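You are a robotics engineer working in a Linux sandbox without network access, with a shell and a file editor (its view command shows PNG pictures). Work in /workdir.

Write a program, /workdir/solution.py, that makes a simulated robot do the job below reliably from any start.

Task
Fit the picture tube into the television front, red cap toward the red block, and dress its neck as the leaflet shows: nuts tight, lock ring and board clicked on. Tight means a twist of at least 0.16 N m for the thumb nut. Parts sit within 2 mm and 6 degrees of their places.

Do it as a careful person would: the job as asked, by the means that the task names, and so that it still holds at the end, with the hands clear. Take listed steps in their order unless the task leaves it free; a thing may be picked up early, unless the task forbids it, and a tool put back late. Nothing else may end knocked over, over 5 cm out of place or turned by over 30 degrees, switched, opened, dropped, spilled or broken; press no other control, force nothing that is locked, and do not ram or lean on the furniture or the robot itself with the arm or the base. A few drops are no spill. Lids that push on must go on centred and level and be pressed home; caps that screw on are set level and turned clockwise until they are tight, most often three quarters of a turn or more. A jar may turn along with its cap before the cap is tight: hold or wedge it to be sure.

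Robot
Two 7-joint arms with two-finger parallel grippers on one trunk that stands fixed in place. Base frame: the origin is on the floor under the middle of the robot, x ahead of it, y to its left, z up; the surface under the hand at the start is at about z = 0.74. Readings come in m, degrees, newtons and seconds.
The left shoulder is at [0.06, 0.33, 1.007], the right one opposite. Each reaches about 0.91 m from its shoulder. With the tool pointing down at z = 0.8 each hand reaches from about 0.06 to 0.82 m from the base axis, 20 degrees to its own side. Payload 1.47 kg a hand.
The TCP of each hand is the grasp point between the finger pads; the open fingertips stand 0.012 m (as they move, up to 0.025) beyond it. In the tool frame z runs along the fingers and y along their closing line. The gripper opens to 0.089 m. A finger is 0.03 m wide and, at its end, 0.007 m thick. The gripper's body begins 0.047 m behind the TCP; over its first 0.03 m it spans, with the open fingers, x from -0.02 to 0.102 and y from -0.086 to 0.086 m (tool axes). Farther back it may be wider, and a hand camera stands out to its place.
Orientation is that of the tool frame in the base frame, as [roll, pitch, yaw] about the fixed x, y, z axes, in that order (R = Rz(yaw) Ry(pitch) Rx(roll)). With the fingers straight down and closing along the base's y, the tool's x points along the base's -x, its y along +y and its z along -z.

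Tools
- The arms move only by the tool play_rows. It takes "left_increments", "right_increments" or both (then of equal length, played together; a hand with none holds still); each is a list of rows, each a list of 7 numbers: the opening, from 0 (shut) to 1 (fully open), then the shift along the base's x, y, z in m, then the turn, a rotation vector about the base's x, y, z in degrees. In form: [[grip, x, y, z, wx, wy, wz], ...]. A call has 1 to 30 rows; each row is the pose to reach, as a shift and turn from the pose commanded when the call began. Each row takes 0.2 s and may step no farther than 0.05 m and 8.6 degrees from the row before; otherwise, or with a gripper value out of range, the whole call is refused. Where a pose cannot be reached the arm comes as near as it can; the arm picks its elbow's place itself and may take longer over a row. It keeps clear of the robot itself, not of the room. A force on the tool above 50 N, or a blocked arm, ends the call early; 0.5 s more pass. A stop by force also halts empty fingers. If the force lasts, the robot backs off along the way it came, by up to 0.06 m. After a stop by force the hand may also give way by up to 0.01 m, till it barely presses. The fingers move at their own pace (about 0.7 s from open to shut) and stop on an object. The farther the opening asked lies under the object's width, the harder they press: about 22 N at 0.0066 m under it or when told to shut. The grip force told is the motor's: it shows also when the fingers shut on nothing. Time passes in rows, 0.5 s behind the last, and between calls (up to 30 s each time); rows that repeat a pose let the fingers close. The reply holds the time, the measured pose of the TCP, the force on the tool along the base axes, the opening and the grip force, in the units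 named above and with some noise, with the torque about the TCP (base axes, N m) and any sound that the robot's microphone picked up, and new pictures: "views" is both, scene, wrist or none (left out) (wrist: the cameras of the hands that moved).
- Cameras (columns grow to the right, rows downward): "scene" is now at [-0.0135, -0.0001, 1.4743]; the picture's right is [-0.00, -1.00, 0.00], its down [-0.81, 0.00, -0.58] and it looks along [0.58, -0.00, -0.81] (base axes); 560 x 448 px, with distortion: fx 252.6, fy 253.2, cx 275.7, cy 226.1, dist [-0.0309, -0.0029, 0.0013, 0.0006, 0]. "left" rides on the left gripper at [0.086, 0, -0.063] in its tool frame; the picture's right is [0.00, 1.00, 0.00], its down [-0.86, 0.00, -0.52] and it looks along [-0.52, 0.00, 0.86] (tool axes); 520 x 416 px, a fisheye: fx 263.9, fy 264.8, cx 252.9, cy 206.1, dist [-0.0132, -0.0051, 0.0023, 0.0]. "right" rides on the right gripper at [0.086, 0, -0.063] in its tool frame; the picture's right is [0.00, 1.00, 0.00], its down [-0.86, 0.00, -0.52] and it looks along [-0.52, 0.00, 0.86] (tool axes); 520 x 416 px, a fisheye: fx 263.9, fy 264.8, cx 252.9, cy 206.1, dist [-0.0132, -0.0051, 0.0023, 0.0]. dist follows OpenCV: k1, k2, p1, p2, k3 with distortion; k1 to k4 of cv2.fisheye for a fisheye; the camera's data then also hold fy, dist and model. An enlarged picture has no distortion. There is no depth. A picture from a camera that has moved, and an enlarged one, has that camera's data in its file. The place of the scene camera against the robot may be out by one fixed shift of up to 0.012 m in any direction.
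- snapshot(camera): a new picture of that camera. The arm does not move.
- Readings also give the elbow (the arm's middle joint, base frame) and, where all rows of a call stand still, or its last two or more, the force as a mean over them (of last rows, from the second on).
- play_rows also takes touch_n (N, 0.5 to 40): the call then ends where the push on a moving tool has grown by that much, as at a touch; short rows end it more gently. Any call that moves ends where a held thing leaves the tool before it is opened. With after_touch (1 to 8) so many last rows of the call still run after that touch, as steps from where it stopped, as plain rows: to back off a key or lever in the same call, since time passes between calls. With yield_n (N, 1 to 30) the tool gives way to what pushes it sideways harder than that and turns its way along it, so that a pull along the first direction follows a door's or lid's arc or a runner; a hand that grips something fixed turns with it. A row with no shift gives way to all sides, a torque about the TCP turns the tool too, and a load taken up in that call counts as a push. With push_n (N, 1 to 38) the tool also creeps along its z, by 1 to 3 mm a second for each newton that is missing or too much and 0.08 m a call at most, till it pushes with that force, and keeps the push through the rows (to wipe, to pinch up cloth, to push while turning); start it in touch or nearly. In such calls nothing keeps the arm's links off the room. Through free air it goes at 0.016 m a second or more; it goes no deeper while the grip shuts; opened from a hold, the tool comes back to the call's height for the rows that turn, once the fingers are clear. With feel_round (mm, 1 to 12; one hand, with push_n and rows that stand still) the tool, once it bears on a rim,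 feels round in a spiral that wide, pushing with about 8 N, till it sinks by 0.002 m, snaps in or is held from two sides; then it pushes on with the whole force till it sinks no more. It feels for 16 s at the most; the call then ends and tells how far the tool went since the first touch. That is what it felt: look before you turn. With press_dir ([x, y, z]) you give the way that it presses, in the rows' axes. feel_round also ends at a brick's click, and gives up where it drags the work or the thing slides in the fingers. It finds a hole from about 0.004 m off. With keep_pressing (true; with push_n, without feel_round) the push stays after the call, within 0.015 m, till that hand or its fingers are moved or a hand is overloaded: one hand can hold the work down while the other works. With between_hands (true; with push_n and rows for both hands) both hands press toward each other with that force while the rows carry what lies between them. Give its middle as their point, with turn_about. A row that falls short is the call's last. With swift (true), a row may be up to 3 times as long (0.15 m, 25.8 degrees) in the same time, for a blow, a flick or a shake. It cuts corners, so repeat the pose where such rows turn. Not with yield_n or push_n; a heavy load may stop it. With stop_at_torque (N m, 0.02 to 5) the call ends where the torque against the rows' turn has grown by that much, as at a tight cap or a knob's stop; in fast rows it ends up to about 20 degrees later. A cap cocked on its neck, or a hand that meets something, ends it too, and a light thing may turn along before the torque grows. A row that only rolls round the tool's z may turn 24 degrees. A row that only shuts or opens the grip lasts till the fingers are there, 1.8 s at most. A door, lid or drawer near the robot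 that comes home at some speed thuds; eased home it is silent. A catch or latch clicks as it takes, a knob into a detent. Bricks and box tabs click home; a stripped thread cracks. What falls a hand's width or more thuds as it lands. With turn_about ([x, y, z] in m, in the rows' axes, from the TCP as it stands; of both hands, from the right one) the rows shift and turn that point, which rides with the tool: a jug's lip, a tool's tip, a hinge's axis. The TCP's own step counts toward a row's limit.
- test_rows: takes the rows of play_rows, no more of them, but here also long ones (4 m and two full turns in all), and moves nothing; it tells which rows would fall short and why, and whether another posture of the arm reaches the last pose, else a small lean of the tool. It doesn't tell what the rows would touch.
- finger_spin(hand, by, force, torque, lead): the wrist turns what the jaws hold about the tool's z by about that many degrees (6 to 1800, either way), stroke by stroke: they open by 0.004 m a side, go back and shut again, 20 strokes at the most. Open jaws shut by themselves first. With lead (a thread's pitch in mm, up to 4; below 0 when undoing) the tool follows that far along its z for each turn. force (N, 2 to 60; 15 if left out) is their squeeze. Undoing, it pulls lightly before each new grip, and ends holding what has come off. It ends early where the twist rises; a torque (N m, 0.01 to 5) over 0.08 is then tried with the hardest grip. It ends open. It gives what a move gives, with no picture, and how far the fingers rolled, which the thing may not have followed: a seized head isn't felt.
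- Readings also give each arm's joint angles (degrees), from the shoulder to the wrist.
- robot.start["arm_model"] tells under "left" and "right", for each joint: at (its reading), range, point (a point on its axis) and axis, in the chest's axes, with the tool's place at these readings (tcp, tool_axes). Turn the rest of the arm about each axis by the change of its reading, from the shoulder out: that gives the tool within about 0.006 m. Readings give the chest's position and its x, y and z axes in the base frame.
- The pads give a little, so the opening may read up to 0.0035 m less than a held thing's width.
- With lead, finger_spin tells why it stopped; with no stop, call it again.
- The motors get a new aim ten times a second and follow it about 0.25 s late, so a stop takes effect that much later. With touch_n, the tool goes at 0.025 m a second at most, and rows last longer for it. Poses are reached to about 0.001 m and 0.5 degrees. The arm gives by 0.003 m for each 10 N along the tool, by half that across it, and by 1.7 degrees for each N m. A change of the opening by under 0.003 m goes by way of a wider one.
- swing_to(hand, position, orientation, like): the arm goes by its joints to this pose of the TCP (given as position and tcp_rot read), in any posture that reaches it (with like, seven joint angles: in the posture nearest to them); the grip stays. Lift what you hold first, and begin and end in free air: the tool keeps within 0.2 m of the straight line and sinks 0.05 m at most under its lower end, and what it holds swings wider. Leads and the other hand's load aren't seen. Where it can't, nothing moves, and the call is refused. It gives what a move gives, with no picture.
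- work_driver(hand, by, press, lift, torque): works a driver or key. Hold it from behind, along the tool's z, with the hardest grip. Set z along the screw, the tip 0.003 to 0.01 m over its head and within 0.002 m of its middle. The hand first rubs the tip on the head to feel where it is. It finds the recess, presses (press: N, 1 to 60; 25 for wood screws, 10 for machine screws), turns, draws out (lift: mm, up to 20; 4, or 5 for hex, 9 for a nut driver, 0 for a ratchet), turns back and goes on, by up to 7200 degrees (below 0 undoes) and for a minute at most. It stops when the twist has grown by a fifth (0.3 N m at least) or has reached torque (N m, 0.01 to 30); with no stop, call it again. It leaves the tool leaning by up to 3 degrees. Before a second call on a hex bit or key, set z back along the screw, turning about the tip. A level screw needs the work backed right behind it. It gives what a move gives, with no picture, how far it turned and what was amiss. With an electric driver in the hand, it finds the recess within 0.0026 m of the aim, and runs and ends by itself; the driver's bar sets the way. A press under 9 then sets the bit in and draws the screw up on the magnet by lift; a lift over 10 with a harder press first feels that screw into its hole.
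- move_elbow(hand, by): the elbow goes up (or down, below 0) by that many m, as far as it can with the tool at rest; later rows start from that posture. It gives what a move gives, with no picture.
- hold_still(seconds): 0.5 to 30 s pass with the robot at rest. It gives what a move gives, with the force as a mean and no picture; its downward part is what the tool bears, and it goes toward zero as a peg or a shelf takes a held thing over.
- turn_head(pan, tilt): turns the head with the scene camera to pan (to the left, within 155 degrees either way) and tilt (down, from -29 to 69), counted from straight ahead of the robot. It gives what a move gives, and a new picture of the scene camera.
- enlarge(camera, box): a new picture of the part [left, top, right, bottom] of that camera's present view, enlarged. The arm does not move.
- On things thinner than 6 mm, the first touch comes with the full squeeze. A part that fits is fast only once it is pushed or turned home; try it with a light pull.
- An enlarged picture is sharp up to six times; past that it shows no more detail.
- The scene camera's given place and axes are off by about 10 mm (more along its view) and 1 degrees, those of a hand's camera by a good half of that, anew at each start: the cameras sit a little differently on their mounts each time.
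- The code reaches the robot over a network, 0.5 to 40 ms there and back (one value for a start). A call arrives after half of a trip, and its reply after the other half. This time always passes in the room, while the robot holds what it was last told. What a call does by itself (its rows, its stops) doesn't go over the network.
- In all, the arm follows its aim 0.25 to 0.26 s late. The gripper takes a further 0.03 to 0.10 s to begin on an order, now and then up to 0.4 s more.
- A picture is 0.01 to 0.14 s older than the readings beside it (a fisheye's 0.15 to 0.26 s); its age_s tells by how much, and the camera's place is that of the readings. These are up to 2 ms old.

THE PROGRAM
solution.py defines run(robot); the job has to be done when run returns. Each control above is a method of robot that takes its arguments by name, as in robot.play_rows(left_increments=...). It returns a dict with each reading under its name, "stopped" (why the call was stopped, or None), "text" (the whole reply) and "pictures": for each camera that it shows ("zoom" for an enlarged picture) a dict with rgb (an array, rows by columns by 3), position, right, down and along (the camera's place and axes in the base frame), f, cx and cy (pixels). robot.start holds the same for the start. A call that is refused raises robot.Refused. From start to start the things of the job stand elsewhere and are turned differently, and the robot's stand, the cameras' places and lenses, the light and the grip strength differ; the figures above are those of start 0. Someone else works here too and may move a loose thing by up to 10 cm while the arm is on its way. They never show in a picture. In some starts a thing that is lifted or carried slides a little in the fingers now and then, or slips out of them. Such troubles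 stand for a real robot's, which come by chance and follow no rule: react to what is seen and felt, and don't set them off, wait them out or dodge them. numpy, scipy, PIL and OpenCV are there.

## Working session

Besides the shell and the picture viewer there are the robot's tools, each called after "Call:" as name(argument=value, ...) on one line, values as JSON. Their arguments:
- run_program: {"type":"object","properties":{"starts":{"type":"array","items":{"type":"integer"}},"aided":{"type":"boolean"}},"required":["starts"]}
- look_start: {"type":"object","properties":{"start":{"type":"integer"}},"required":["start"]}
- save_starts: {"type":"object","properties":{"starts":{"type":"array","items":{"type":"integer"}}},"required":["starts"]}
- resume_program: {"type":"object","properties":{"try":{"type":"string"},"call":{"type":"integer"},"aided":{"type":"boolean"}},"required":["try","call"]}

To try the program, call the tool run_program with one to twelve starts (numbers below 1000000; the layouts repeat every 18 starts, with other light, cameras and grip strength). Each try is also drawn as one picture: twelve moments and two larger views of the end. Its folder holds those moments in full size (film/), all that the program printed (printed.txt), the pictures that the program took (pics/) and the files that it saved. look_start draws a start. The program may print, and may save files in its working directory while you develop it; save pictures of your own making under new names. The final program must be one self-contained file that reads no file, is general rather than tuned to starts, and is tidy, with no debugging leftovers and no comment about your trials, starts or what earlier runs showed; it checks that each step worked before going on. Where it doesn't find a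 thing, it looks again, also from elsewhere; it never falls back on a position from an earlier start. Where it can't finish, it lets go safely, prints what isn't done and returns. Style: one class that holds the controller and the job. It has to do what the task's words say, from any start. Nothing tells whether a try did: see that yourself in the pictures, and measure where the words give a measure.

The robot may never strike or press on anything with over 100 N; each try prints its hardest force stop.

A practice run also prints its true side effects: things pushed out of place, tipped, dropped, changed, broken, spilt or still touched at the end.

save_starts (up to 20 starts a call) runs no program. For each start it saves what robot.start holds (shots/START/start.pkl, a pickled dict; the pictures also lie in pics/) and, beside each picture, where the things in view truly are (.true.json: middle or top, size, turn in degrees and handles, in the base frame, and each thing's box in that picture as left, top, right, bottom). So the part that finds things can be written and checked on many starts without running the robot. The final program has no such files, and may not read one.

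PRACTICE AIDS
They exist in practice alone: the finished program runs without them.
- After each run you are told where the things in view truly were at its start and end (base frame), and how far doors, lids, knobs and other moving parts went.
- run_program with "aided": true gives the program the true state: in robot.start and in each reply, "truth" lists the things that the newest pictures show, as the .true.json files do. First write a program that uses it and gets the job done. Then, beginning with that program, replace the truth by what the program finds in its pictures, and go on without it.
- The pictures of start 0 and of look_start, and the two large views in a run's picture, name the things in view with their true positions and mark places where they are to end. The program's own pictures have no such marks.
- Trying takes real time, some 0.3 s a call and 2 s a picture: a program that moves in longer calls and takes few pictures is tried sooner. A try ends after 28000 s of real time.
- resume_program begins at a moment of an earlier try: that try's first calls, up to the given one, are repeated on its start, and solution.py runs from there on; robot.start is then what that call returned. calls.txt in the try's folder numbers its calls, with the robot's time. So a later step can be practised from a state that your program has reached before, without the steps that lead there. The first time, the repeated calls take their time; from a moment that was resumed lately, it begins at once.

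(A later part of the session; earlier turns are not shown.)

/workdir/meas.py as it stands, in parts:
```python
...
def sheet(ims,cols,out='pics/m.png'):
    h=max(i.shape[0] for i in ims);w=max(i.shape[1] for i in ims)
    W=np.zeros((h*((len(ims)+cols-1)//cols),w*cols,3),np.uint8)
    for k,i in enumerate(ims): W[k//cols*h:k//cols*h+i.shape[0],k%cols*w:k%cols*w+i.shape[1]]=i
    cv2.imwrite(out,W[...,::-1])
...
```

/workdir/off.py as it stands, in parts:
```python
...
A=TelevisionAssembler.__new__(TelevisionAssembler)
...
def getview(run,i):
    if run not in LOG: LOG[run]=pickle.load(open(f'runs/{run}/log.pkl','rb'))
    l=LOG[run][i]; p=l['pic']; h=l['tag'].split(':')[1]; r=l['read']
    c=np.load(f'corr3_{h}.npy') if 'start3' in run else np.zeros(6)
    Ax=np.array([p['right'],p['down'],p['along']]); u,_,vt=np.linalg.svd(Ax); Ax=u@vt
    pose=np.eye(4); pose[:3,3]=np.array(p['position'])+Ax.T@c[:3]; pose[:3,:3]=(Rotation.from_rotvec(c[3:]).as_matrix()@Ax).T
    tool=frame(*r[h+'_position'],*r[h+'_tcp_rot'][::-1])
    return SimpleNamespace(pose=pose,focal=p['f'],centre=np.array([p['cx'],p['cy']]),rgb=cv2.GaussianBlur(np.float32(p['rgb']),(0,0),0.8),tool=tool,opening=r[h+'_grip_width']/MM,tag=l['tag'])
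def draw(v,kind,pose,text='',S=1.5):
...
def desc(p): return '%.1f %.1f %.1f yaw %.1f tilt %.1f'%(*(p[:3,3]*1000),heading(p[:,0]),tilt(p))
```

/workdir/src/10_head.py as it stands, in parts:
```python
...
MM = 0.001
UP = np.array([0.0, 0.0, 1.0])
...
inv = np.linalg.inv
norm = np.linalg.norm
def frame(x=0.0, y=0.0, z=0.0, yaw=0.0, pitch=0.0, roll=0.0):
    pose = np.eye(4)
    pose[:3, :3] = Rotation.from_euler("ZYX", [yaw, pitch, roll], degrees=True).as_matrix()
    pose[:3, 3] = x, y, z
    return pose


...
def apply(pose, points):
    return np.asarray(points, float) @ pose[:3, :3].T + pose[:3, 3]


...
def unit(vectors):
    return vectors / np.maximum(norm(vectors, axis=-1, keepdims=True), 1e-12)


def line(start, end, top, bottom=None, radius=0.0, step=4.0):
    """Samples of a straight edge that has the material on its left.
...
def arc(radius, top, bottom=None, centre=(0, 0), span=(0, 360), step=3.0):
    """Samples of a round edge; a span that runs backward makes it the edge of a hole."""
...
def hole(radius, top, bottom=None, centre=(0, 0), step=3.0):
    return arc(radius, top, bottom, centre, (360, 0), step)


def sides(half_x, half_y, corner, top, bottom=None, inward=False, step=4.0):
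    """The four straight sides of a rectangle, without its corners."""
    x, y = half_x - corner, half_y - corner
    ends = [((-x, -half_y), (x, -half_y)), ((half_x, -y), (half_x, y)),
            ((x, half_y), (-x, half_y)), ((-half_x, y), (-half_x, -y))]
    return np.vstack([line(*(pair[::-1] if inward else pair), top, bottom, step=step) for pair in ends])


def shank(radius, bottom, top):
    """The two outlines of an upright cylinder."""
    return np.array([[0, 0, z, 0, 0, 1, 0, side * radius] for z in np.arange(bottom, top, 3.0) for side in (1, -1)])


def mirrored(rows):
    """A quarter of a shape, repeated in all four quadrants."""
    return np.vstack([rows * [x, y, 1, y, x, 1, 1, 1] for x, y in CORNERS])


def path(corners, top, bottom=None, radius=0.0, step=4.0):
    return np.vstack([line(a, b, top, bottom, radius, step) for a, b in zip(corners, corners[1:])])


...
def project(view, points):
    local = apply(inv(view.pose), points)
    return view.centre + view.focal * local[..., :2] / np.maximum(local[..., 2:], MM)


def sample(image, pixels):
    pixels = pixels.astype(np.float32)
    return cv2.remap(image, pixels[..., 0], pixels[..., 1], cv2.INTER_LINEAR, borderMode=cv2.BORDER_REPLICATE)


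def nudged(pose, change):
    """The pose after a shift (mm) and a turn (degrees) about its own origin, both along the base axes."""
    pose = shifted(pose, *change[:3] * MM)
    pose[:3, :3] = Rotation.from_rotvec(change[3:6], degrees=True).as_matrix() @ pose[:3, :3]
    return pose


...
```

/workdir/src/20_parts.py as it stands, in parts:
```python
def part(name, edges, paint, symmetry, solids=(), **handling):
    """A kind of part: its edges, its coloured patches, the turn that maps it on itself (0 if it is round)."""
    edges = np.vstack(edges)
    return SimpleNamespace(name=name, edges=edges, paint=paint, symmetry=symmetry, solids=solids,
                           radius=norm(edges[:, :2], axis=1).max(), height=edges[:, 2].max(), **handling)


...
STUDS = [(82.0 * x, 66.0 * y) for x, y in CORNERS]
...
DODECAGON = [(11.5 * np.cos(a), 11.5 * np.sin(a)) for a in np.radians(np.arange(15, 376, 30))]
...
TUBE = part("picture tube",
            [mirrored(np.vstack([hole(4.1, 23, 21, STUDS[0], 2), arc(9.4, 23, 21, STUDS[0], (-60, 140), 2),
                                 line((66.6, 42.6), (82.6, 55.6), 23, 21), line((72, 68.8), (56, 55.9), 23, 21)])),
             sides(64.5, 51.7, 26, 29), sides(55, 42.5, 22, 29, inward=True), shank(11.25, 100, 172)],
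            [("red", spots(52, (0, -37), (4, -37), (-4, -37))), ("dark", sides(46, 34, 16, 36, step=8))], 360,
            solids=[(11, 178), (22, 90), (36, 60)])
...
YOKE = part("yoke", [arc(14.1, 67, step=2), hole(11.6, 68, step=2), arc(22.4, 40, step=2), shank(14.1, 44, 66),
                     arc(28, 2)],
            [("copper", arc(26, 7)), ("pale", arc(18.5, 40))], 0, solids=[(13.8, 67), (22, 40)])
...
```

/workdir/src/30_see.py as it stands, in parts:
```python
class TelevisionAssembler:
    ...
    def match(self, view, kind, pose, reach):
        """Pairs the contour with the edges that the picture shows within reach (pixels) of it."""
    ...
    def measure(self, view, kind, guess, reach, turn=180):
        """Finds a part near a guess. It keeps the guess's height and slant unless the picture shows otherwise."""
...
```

View /workdir/pics/m.png

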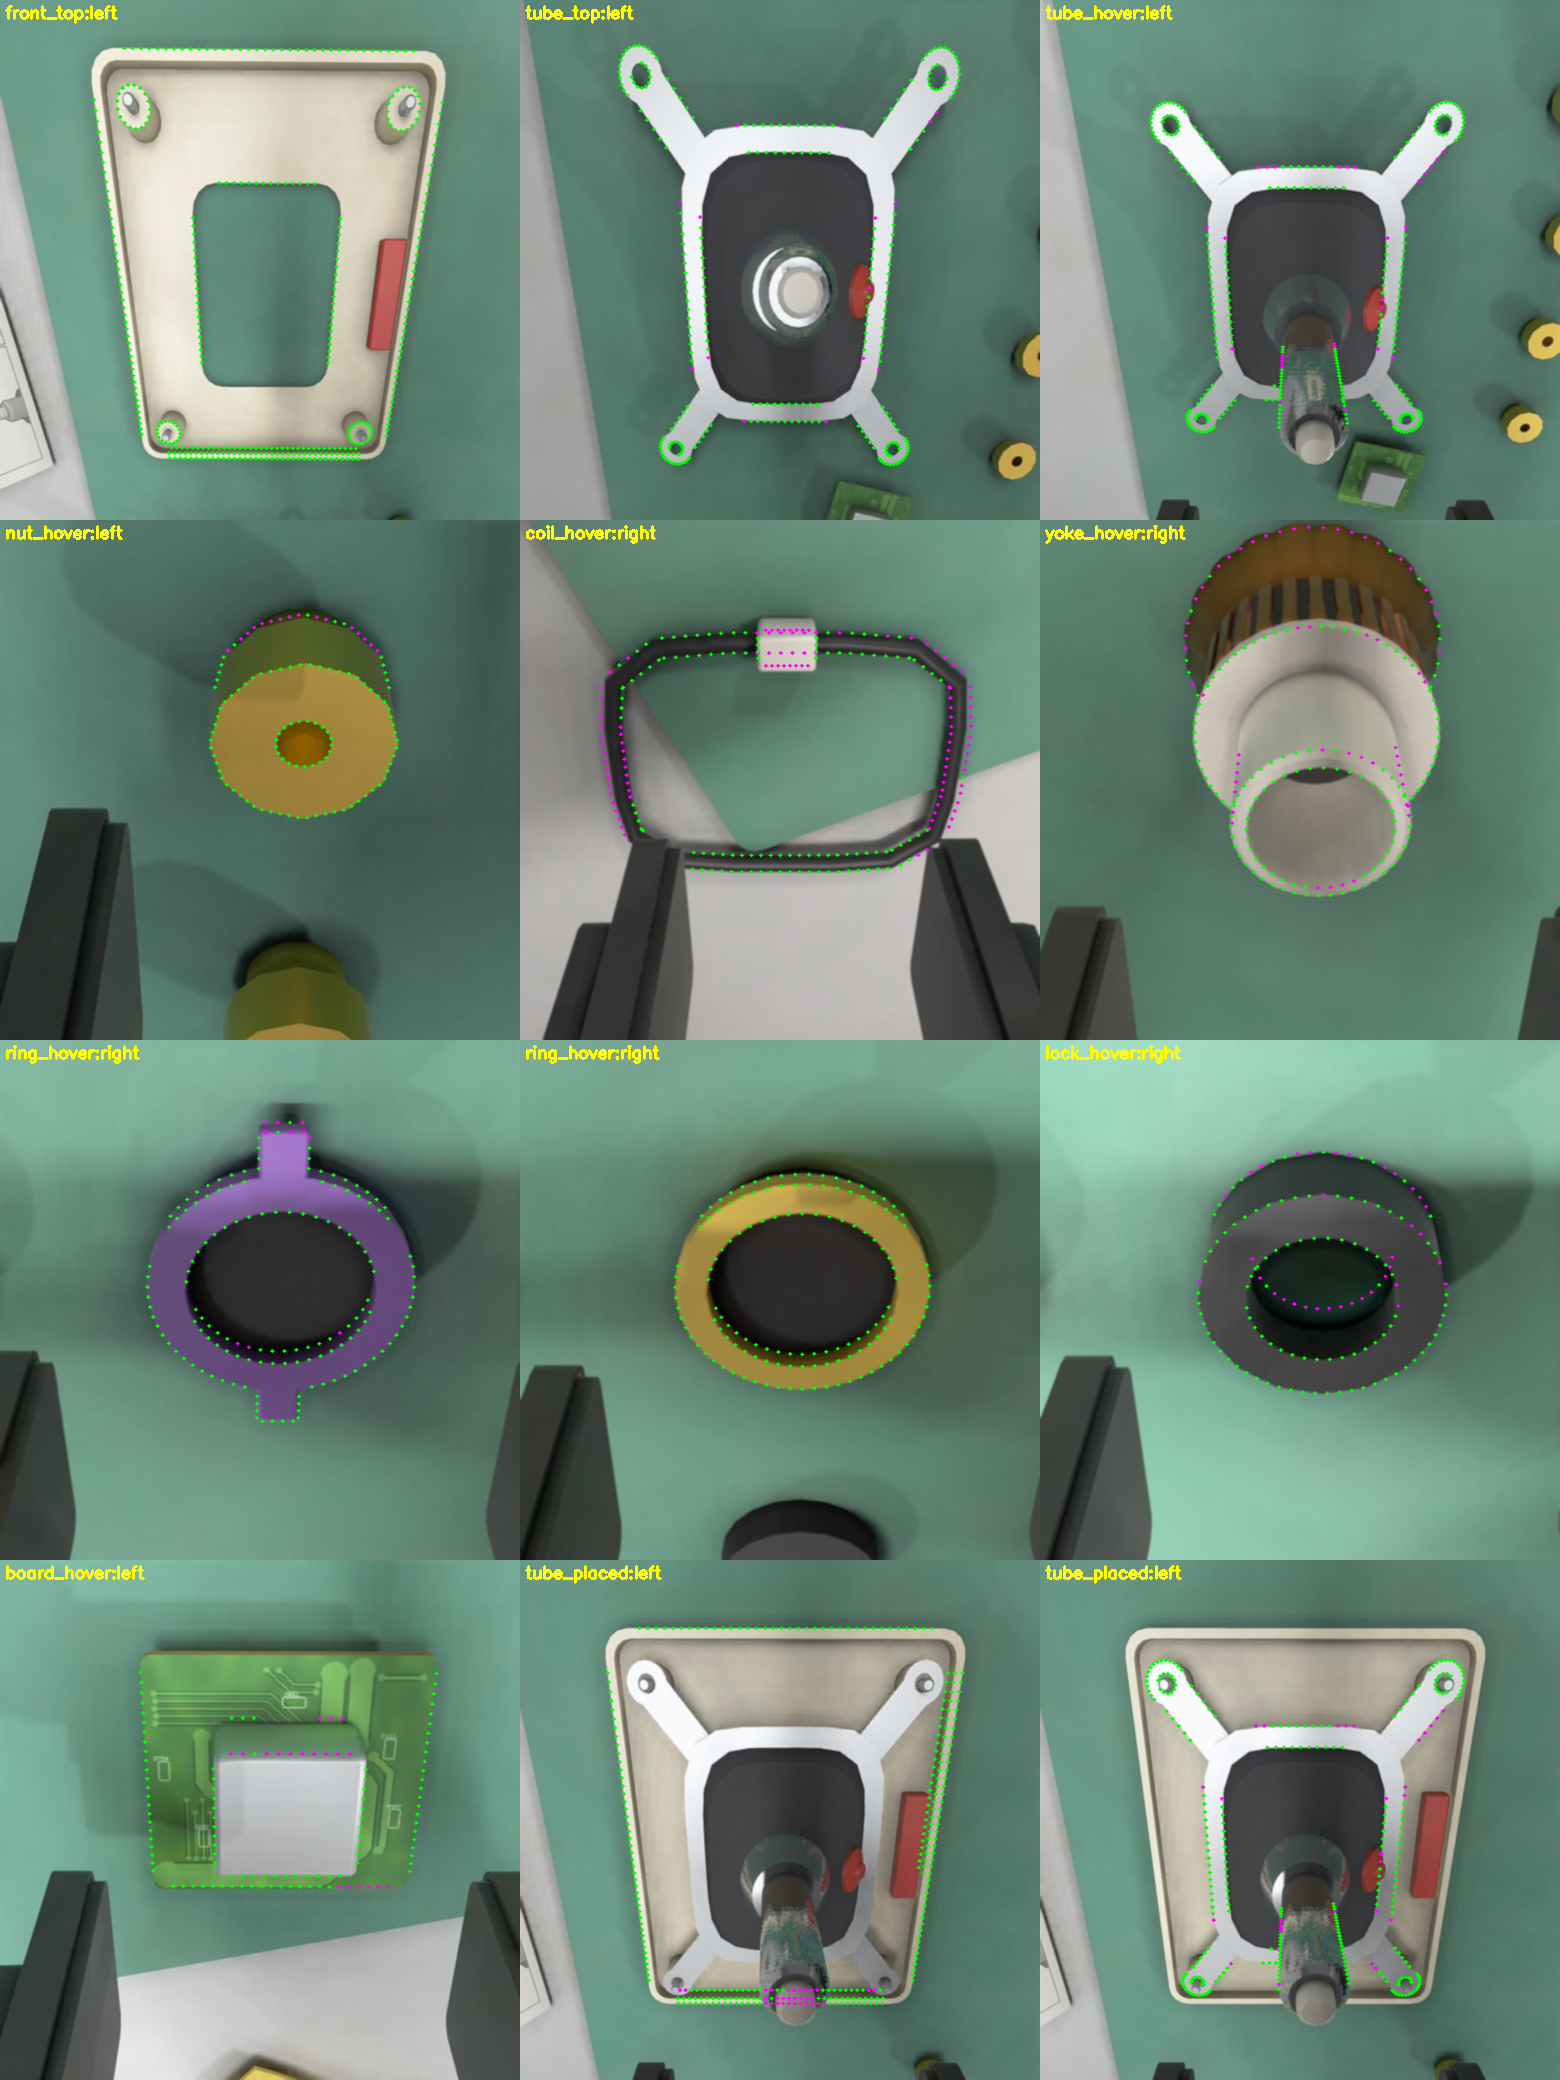

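```bash
cd /workdir && cat > tune.py <<'EOF'
from off import *
from scipy.optimize import least_squares
def rows_of(groups,p):
    out=[]
    for g,(dn,dz,db) in zip(groups,p.reshape(-1,3)):
        g=g.copy(); rod=g[:,7]!=0
        g[~rod,:3]+=dn*np.cross(g[~rod,3:6],UP); g[rod,7]+=dn*np.sign(g[rod,7])
        g[g[:,5]==0,2]+=dz; g[g[:,6]>0,6]+=dz-db
        out.append(g)
    return np.vstack(out)
def pts(rows,eye):
    P,T,d,r=np.split(rows,[3,6,7],axis=1); P=P+r*unit(np.cross(T,eye-P)); return np.vstack([P,P-d*UP])*MM
def tune(name,groups,solids,objs,spread=(3,3,0.01,0.01,0.01,3),show=True):
    names=list(groups); G=[groups[n] for n in names]; p=np.zeros(3*len(G))
    poses=[o[0] for o in objs]; views=[[getview(*a) for a in o[1]] for o in objs]
    sp=[np.array(o[2] if len(o)>2 else spread,float) for o in objs]
    x=np.r_[p,np.zeros(6*len(objs)),np.zeros(3*sum(map(len,views)))]; n=len(p); m=n+6*len(objs)
    def cur(x):
        k=0
        for j,vs in enumerate(views):
            for v in vs:
                yield v,nudged(nudged(poses[j],x[n+6*j:n+6*j+6]*sp[j]),np.r_[x[m+3*k:m+3*k+3]*0.15,0,0,0]); k+=1
    for mm in(1.5,1.0,0.7,0.5,0.4,0.4):
        rows=rows_of(G,x[:n]); kind=part(name,[rows],[],0,solids); data=[]
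        for v,pose in cur(x):
            reach=np.clip(mm/(norm(pose[:3,3]-v.pose[:3,3])/v.focal/MM),2,12)
            pr=A.match(v,kind,pose,reach); eye=apply(inv(pose),v.pose[:3,3])/MM
            idx=norm(pr.points[:,None]-pts(rows,eye)[None],axis=2).argmin(1); data.append((pr,eye,idx,reach))
        def res(x):
            rows=rows_of(G,x[:n]); r=[]
            for (v,pose),(pr,eye,idx,reach) in zip(cur(x),data):
                r.append(pr.weight*((project(v,apply(pose,pts(rows,eye)[idx]))-pr.pixels)*pr.normals).sum(1)*3/reach)
            r=np.concatenate(r); return np.r_[np.sign(r)*np.sqrt(np.log1p(r*r)),x]
        x=least_squares(res,x,max_nfev=12).x
    print(name)
    for nm,q in zip(names,x[:n].reshape(-1,3)): print('   ',nm,'dn %.2f dz %.2f db %.2f'%tuple(q))
    kind=part(name,[rows_of(G,x[:n])],[],0,solids); ims=[]
    for v,pose in cur(x): print('    ',v.tag,desc(pose)); ims.append(draw(v,kind,pose,v.tag,1))
    return ims
Z=0.747; R8='008_start3'; R9='009_start3'; R13='013_start3'; R14='014_start3'
if __name__=='__main__':
    ims=[]
    tune('front',dict(outer=sides(105,87.5,16,14,0),inner=sides(101,83.5,12,14,3,inward=True),win=sides(56,43,14,3,0,inward=True),post=np.vstack([arc(7.9,24,centre=s) for s in STUDS]),tip=np.vstack([arc(2,35,centre=s,step=1) for s in STUDS])),(),[(frame(.465,.015,Z,-90),[(R8,4),(R8,5),(R8,6),(R8,7),(R8,8)])])
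    ims+=tune('tube',dict(hole=mirrored(hole(4.1,23,21,STUDS[0],2)),ear=mirrored(arc(9.4,23,21,STUDS[0],(-60,140),2)),a1=mirrored(line((66.6,42.6),(82.6,55.6),23,21)[:-1]),a2=mirrored(line((72,68.8),(56,55.9),23,21)),ox=mirrored(line((64.5,0),(64.5,16),29)),oy=mirrored(line((24,51.7),(0,51.7),29)),ix=mirrored(line((55,16),(55,0),29)),iy=mirrored(line((0,42.5),(24,42.5),29)),neck=shank(11.25,100,172),tip=arc(5,185,step=1)),TUBE.solids,[(frame(.485,.275,Z,-90),[(R8,9),(R8,10),(R8,11),(R9,2),(R8,16),(R8,18)]),(frame(.4648,.015,Z+.004,-90),[(R9,5)])])[:3]
    ims+=tune('nut',dict(head=path(DODECAGON,20,7.5,step=1.2),hole=hole(3.4,20,step=1)),(),[(frame(.3398,.245,Z,15),[(R8,0),(R8,1),(R8,2),(R8,3),(R9,6),(R8,12),(R8,13),(R8,14)])])[2:5]
    ims+=tune('yoke',dict(sleeve=arc(14.1,67,step=2),bore=hole(11.6,68,step=2),flange=arc(22.4,40,38,step=2),shank=shank(14.1,44,66),base=arc(28,2)),YOKE.solids,[(frame(.5354,-.2003,Z,0),[(R8,22),(R8,27),(R13,8)])])
    sheet(ims,3)
EOF
python tune.py
```

```text
front
    outer dn -0.03 dz 0.34 db 0.00
    inner dn 0.06 dz 0.32 db 0.32
    win dn -0.03 dz 0.21 db 0.00
    post dn -0.02 dz 0.28 db -0.00
    tip dn -0.06 dz 0.22 db -0.00
     front_top:left 465.0 15.2 746.9 yaw -90.0 tilt 0.0
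     stud_top:left 464.6 14.9 747.1 yaw -90.0 tilt 0.0
     block_top:left 464.7 14.8 747.0 yaw -90.0 tilt 0.0
     stud_side:left 464.6 15.1 747.1 yaw -90.0 tilt 0.0
     stud_side2:left 464.7 15.1 747.0 yaw -90.0 tilt 0.0
tube
    hole dn 0.04 dz -0.21 db -0.23
    ear dn -0.01 dz -0.34 db -0.57
    a1 dn -0.51 dz -0.71 db 0.00
    a2 dn -0.42 dz -0.64 db 0.00
    ox dn -0.49 dz 1.28 db 0.00
    oy dn -0.15 dz 1.47 db 0.00
    ix dn 0.09 dz 1.25 db -0.00
    iy dn 0.16 dz 2.41 db -0.00
    neck dn -0.13 dz -0.00 db 0.00
    tip dn -0.58 dz 0.66 db 0.00
     tube_top:left 484.9 275.3 746.7 yaw -90.0 tilt 0.0
     tip_top:left 484.7 275.0 747.1 yaw -90.0 tilt 0.0
     ear_top:left 484.6 275.1 747.0 yaw -90.0 tilt 0.0
     tube_hover:left 484.8 275.2 746.9 yaw -90.0 tilt 0.0
     tube_side:left 484.4 275.4 747.2 yaw -90.0 tilt 0.0
     body_side:left 484.3 275.1 747.4 yaw -90.0 tilt 0.0
     tube_placed:left 464.8 14.9 750.8 yaw -89.9 tilt 0.0
nut
    head dn 0.02 dz 0.06 db 1.57
    hole dn 0.03 dz 0.05 db 0.00
     nut:left 339.8 245.1 747.0 yaw 15.0 tilt 0.0
     nut:left 339.5 245.1 746.9 yaw 15.0 tilt 0.0
     nut:left 339.6 245.0 747.1 yaw 15.0 tilt 0.0
     nut:left 339.6 245.2 746.9 yaw 15.0 tilt 0.0
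     nut_hover:left 339.6 245.0 747.0 yaw 15.0 tilt 0.0
     nut:left 339.6 245.0 747.0 yaw 15.0 tilt 0.0
     nut:left 339.5 245.0 747.1 yaw 15.0 tilt 0.0
     nut:left 339.6 245.2 747.0 yaw 15.0 tilt 0.0
yoke
    sleeve dn 0.04 dz 0.12 db 0.00
    bore dn -0.00 dz 0.09 db -0.00
    flange dn 0.04 dz 0.12 db -0.91
    shank dn 0.21 dz 0.00 db -0.00
    base dn 0.21 dz -1.87 db -0.00
     yoke_top:right 535.3 -200.5 746.7 yaw 0.4 tilt 0.0
     yoke_side:right 536.0 -200.8 747.0 yaw 0.4 tilt 0.0
     yoke_hover:right 535.7 -200.4 747.2 yaw 0.4 tilt 0.0
```

View /workdir/pics/m.png

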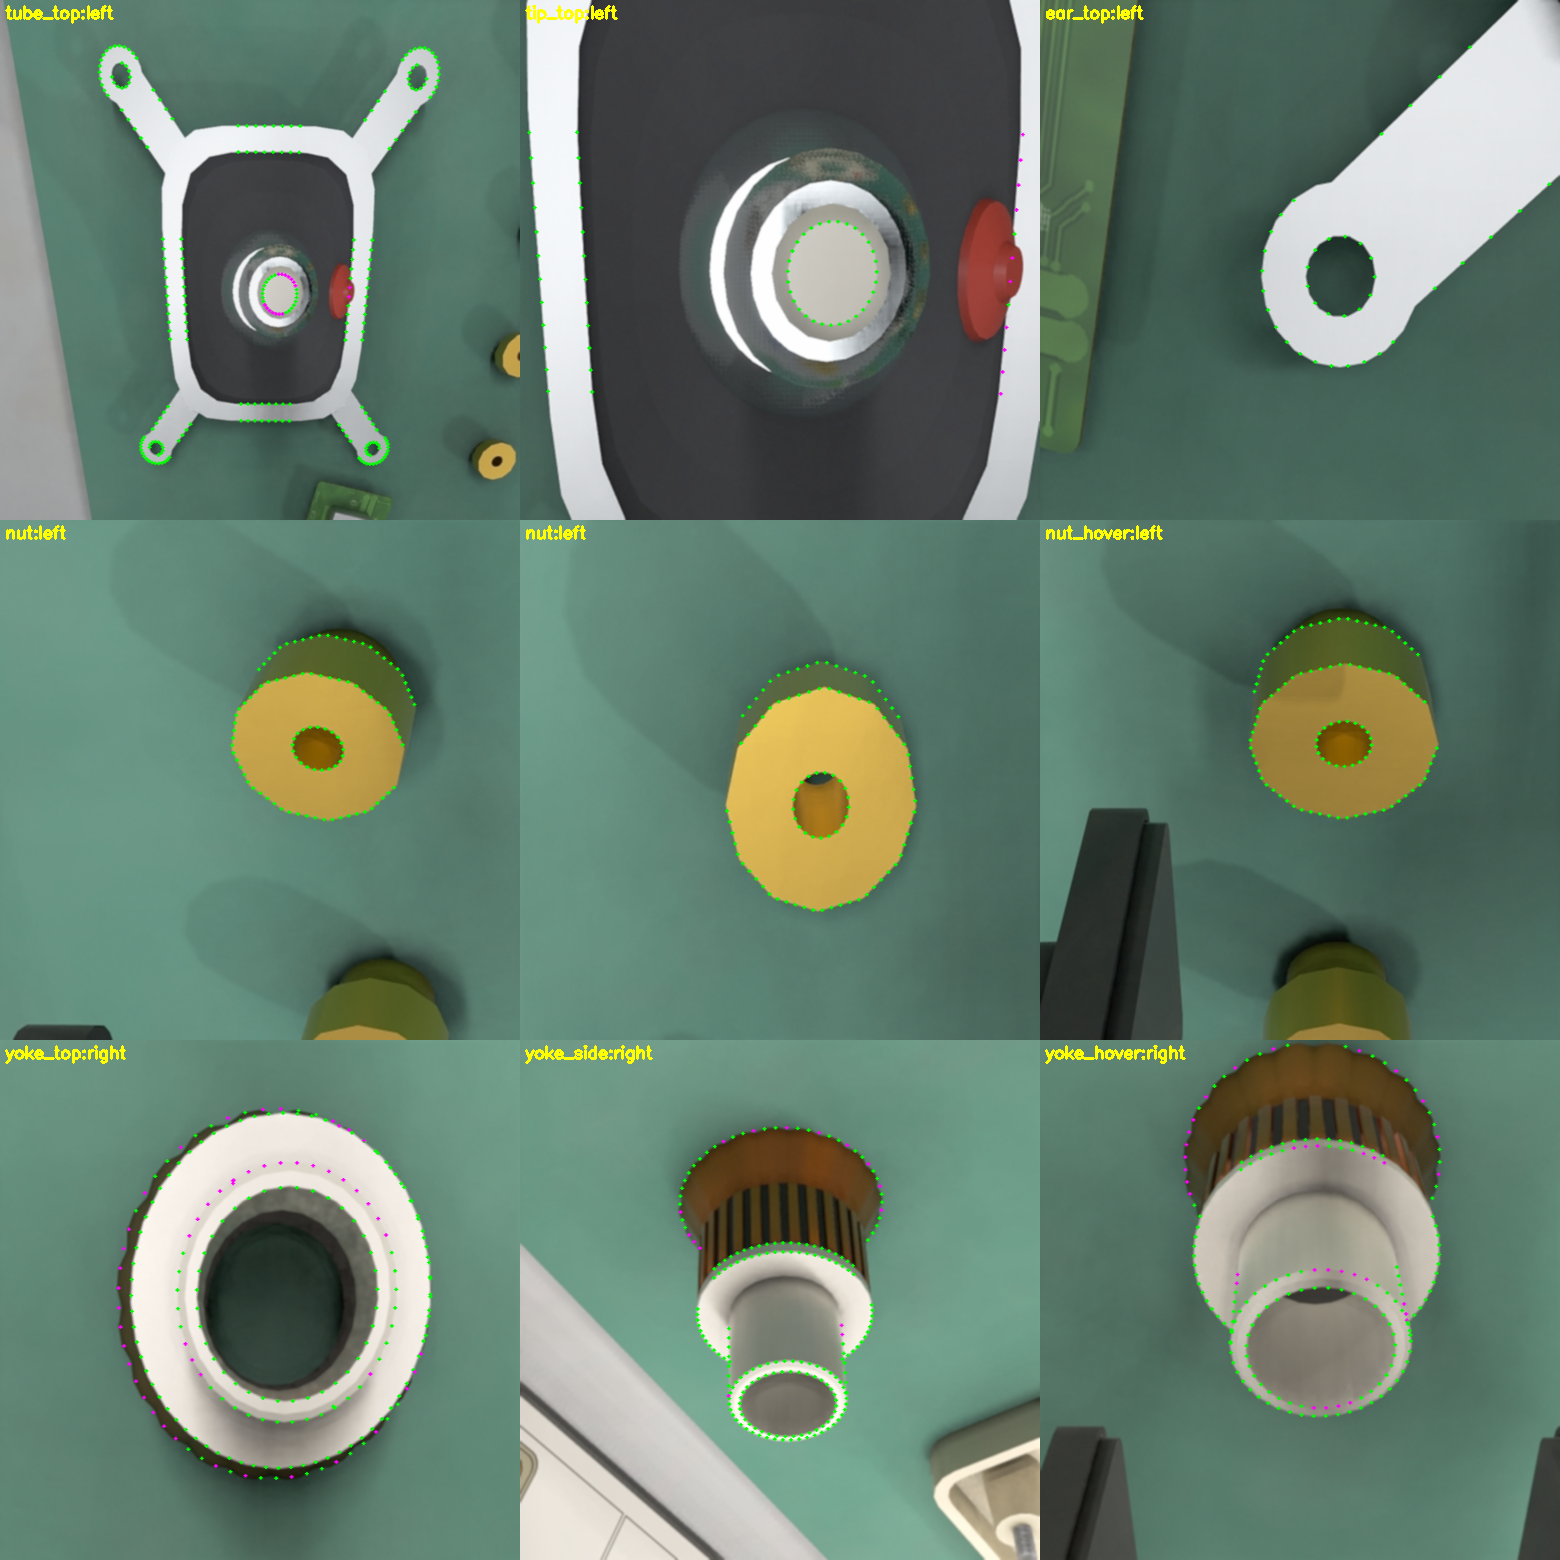

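```bash
cd /workdir && cat > tune2.py <<'EOF'
from tune import *
ims=[]
W=[(0,-47.5),(19,-47.5),(42,-45.5),(58,-33),(61,-14),(61,0)]
v=getview(R13,0); k=part('c',[mirrored(path(W,3.3,radius=s)) for s in(3.25,-3.25)],[('dark',mirrored(path(W,3.3)))],360)
r=A.measure(v,k,frame(.567,-.4,.746,65),10,5); print(desc(r.free))
def topv(v,pose,z,half,N=520,grid=10):
    g=np.linspace(-half,half,N); X,Y=np.meshgrid(g,-g); P=apply(pose,np.stack([X,Y,np.full_like(X,z)],-1)*MM)
    im=np.uint8(255*(sample(v.rgb,project(v,P))/255)**0.7).copy(); ov=im.copy()
    for q in np.arange(-(half//grid)*grid,half,grid):
        u=int(round((q+half)/2/half*(N-1))); cv2.line(ov,(u,0),(u,N),(255,0,255),1); cv2.line(ov,(0,N-1-u),(N,N-1-u),(255,0,255),1)
        for I in(im,ov): cv2.putText(I,str(int(q)),(u+1,N-4),0,0.33,(255,255,0),1); cv2.putText(I,str(int(q)),(1,N-2-u),0,0.33,(255,255,0),1)
    return cv2.addWeighted(im,.8,ov,.2,0)
ims.append(topv(getview(R8,23),r.free,3.3,70,780))
ims.append(topv(getview(R8,15),frame(.4295,.4107,Z,-13.4+180),14.2,30,780,5))
ims.append(topv(getview(R14,8),frame(.4295,.4107,Z,-13.4+180),14.2,30,780,5))
ims.append(topv(getview(R8,23),r.free@frame(0,.05,0),19,20,780,5))
sheet(ims,2)
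tune('ring',dict(o=mirrored(arc(20.4,3,0,span=(13,90),step=2)),i=hole(14.55,3,0,step=2),te=mirrored(line((27.5,0),(27.5,3),3,0,step=1.5)),ts=mirrored(line((27,3.5),(21.5,3.5),3,0,step=1.6))),(),[(frame(.3406,-.2407,.755,0),[(R13,12)])])
tune('spacer',dict(o=arc(19.45,3,0,step=2),i=hole(14.6,3,0,step=2)),(),[(frame(.4153,-.2406,.755,0),[(R13,27)])])
tune('lock',dict(o=arc(18.8,13,0,step=2),i=hole(11.6,13,3,step=2)),(),[(frame(.3406,-.3807,Z,0),[(R14,0),(R8,24),(R8,30)])])
tune('board',dict(o=sides(26,26,3,14.2,12.6,step=2),can=sides(13,13,2,26,14.2,step=2),cantop=sides(12,12,2,27,step=2)),BOARD.solids,[(frame(.4295,.4107,Z,-13.4),[(R14,8),(R8,15),(R8,19),(R8,20)])])
EOF
python tune2.py
```

```text
570.7 -403.1 746.2 yaw 65.3 tilt 0.4
ring
    o dn 0.06 dz 0.03 db 0.02
    i dn -0.04 dz 0.04 db 0.24
    te dn -0.20 dz -0.01 db 0.02
    ts dn -0.01 dz -0.38 db 0.00
     ring_hover:right 340.7 -240.7 755.0 yaw -0.1 tilt 0.0
spacer
    o dn 0.03 dz 0.01 db -0.10
    i dn -0.01 dz 0.02 db 0.07
     ring_hover:right 415.3 -240.6 755.0 yaw 0.0 tilt 0.0
lock
    o dn -0.08 dz -0.14 db 0.15
    i dn 0.02 dz -0.10 db 2.98
     lock_hover:right 340.8 -381.0 747.1 yaw 0.0 tilt 0.0
     lock_top:right 340.7 -380.7 747.0 yaw 0.0 tilt 0.0
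     lock_side:right 340.7 -380.7 747.0 yaw 0.0 tilt 0.0
board
    o dn 0.00 dz -0.18 db -0.29
    can dn -0.95 dz 1.01 db -0.19
    cantop dn 0.04 dz 0.01 db 0.00
     board_hover:left 429.4 410.9 746.9 yaw -13.4 tilt 0.0
     board_top:left 429.5 411.1 746.8 yaw -13.4 tilt 0.0
     board_side:left 429.4 411.1 747.1 yaw -13.4 tilt 0.0
     board_side2:left 429.4 411.2 747.2 yaw -13.4 tilt 0.0
```

View /workdir/pics/m.png

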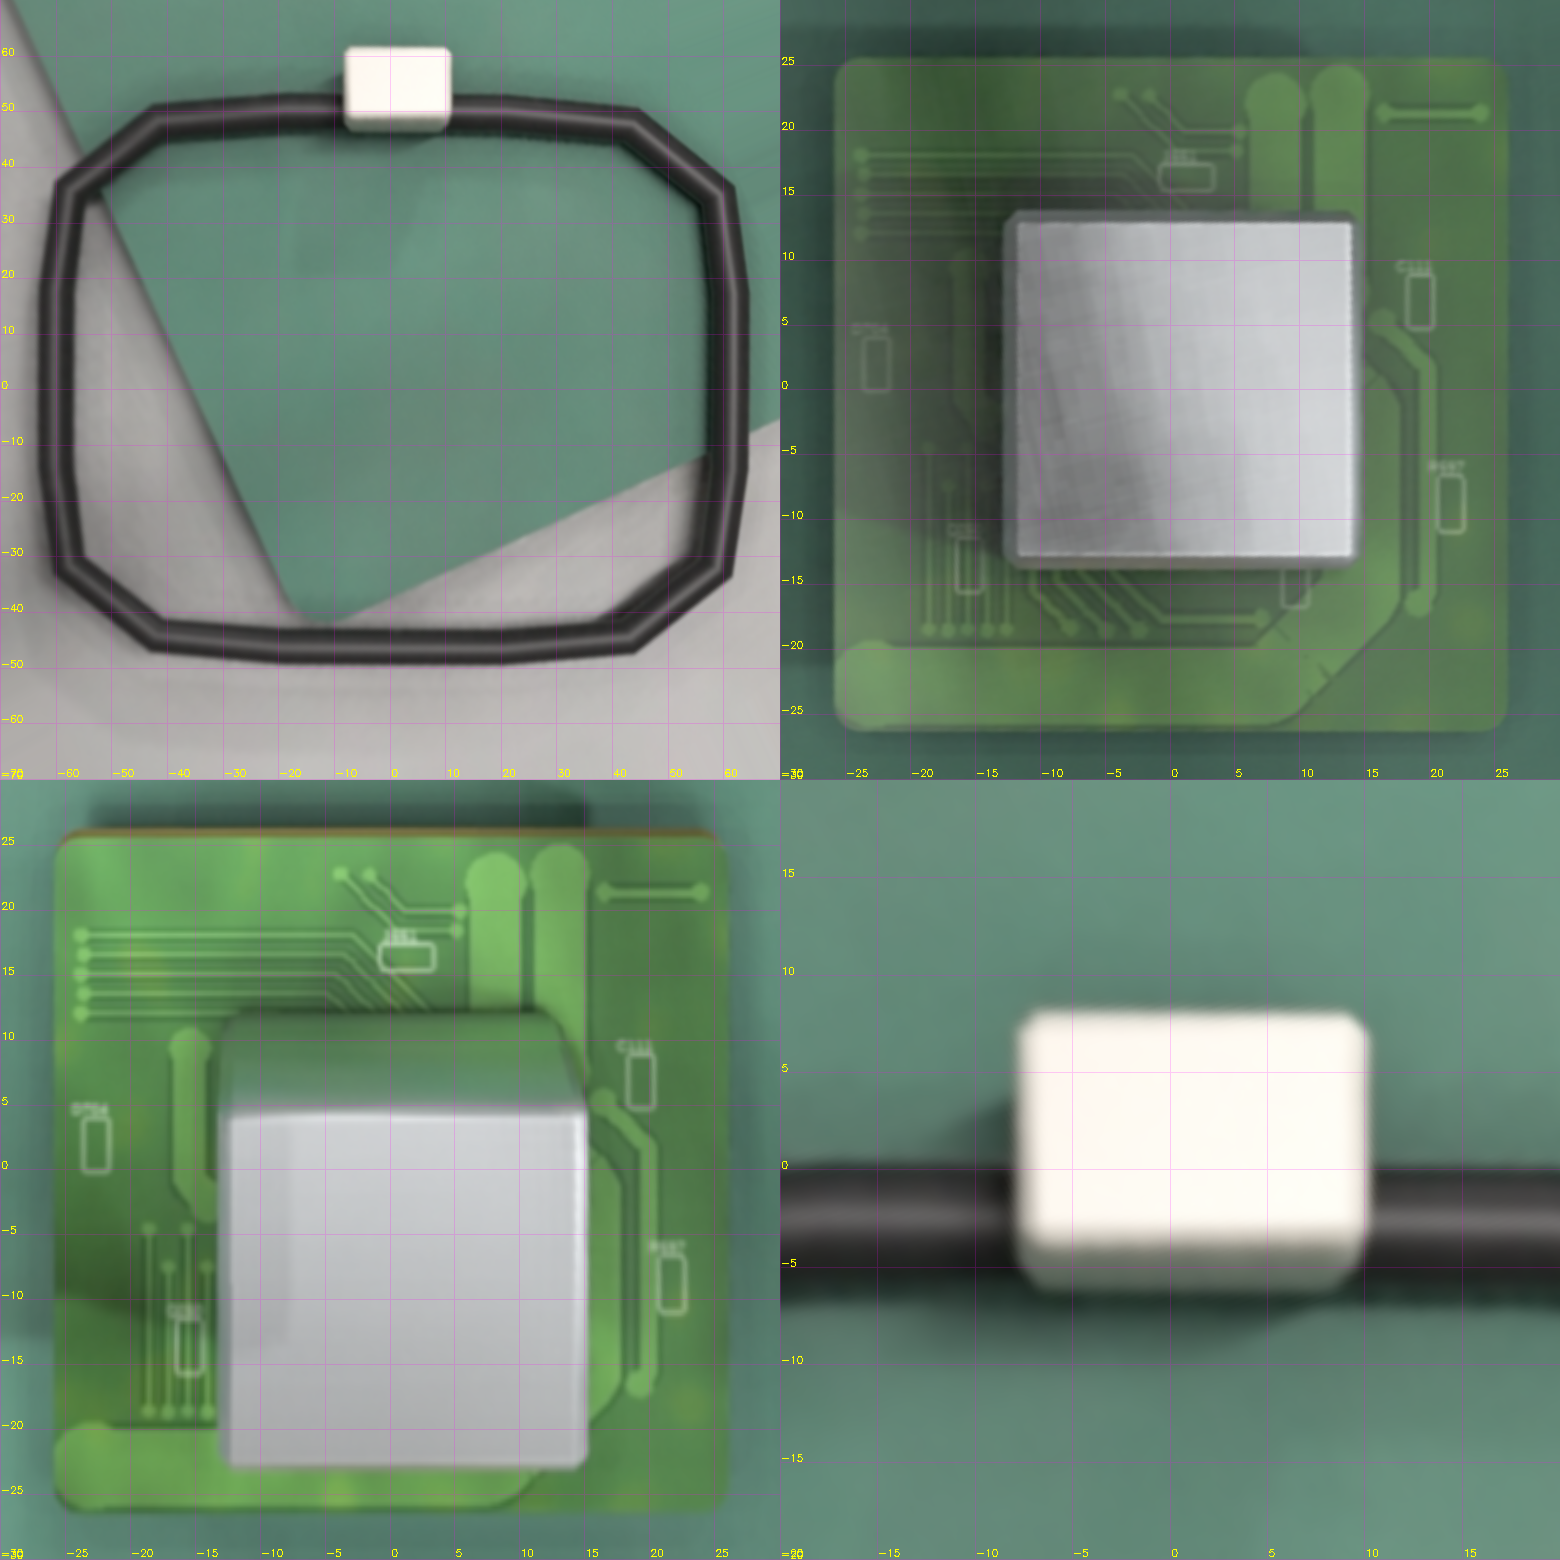

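```bash
cd /workdir && cat > tune3.py <<'EOF'
import tune
from tune import *
def fixed(a,b,n,top,bottom=None,radius=0):
    return line(a,b,top,bottom,radius,step=norm(np.array(a,float)-b)/n)
def build(G,p):
    p=p*2
    W=[(10,-47.5-p[0]),(19,-47.5-p[0]),(42+p[1],-45.5-p[2]),(58+p[3],-33-p[4]),(61+p[5],-14),(61+p[5],0)]
    r=3.25+p[6]/4
    rows=[mirrored(fixed(a,b,n,3.3,radius=s)) for s in(r,-r) for a,b,n in zip(W,W[1:],(2,6,5,5,3))]
    x=9+p[7]/4; y0=45+p[8]; y1=57+p[9]; t=19+p[10]
    rows+=[fixed((-7,y0),(7,y0),7,t),fixed((x,y0+1.5),(x,y1-1.5),5,t),fixed((7,y1),(-7,y1),7,t,p[11]),fixed((-x,y1-1.5),(-x,y0+1.5),5,t)]
    build.last=(W,r,x,y0,y1,t,p[11])
    return np.vstack(rows)
tune.rows_of=build
ims=tune.tune('coil',{k:None for k in 'abcd'},(),[(frame(.5695,-.4015,.7465,65.1),[(R8,23),(R8,26),(R8,29),(R13,0)],(3,3,1,2,2,3))])
print(build.last)
sheet(ims,2)
EOF
python tune3.py
```

```text
Traceback (most recent call last):
  File "/workdir/tune3.py", line 15, in <module>
    ims=tune.tune('coil',{k:None for k in 'abcd'},(),[(frame(.5695,-.4015,.7465,65.1),[(R8,23),(R8,26),(R8,29),(R13,0)],(3,3,1,2,2,3))])
        ^^^^^^^^^
AttributeError: 'function' object has no attribute 'tune'
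```

View /workdir/pics/m.png

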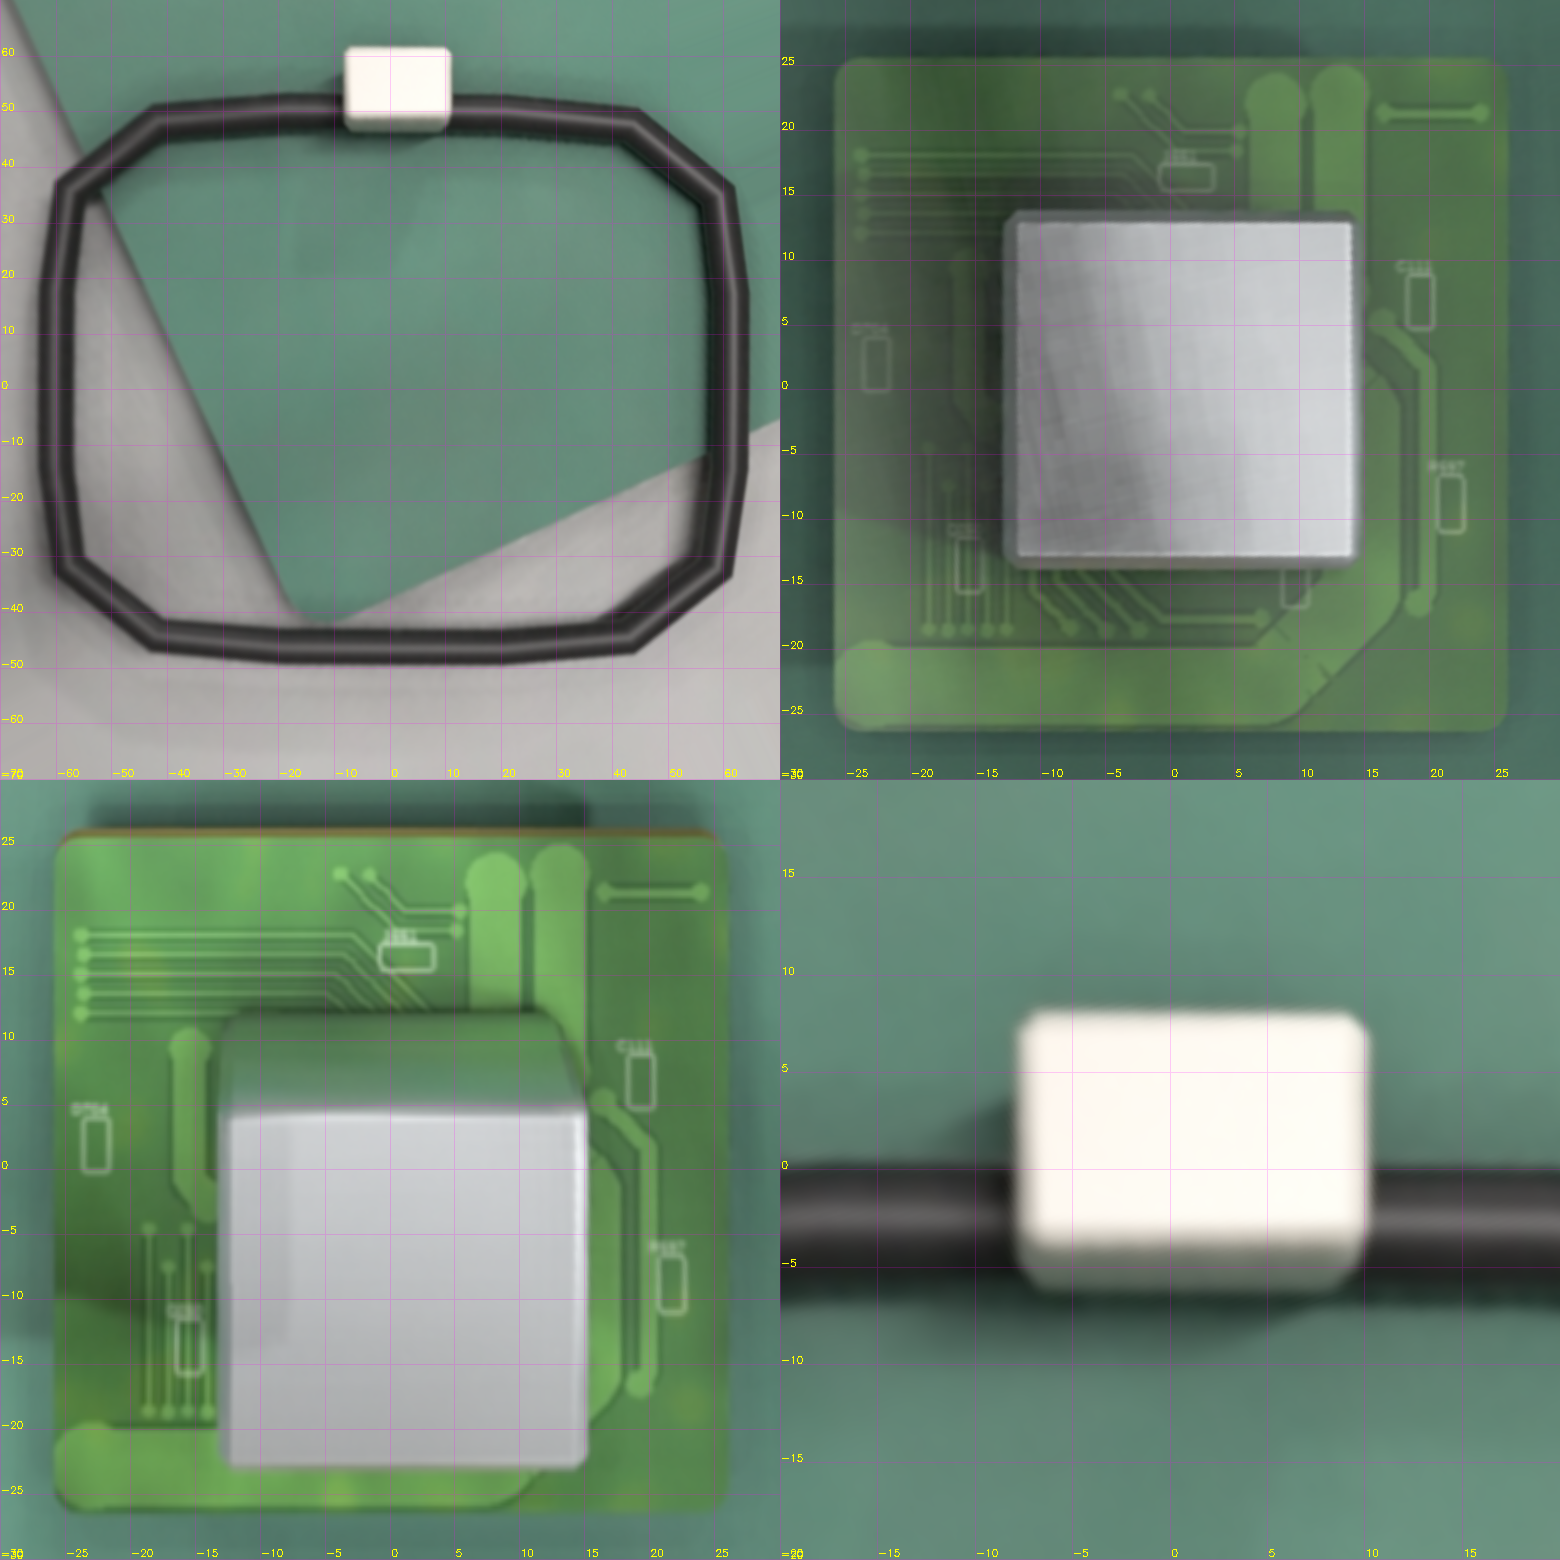

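```bash
cd /workdir && sed -i 's/^import tune$/import tune as TU/; s/^tune.rows_of/TU.rows_of/; s/tune.tune(/TU.tune(/' tune3.py && python tune3.py
```

```text
coil
    a dn 0.21 dz 0.06 db 0.26
    b dn 0.08 dz 0.11 db -0.26
    c dn -0.25 dz -0.16 db -0.24
    d dn -0.38 dz -0.99 db -0.56
     coil_top:right 569.2 -401.7 747.3 yaw 64.9 tilt 0.3
     coil_obl:right 569.5 -402.0 748.0 yaw 64.9 tilt 0.3
     coil_side:right 569.5 -402.0 748.0 yaw 64.9 tilt 0.3
     coil_hover:right 569.0 -402.2 747.7 yaw 64.9 tilt 0.3
([(10, np.float64(-47.92236906256852)), (19, np.float64(-47.92236906256852)), (np.float64(42.12218608014737), np.float64(-46.02237103132806)), (np.float64(58.16494339674767), np.float64(-33.219070599197394)), (np.float64(60.48906952177999), -14), (np.float64(60.48906952177999), 0)], np.float64(3.123976182851011), np.float64(8.922350928398306), np.float64(44.51906863400565), np.float64(56.23179416832008), np.float64(17.020752013620132), np.float64(-1.1139928836774704))
```

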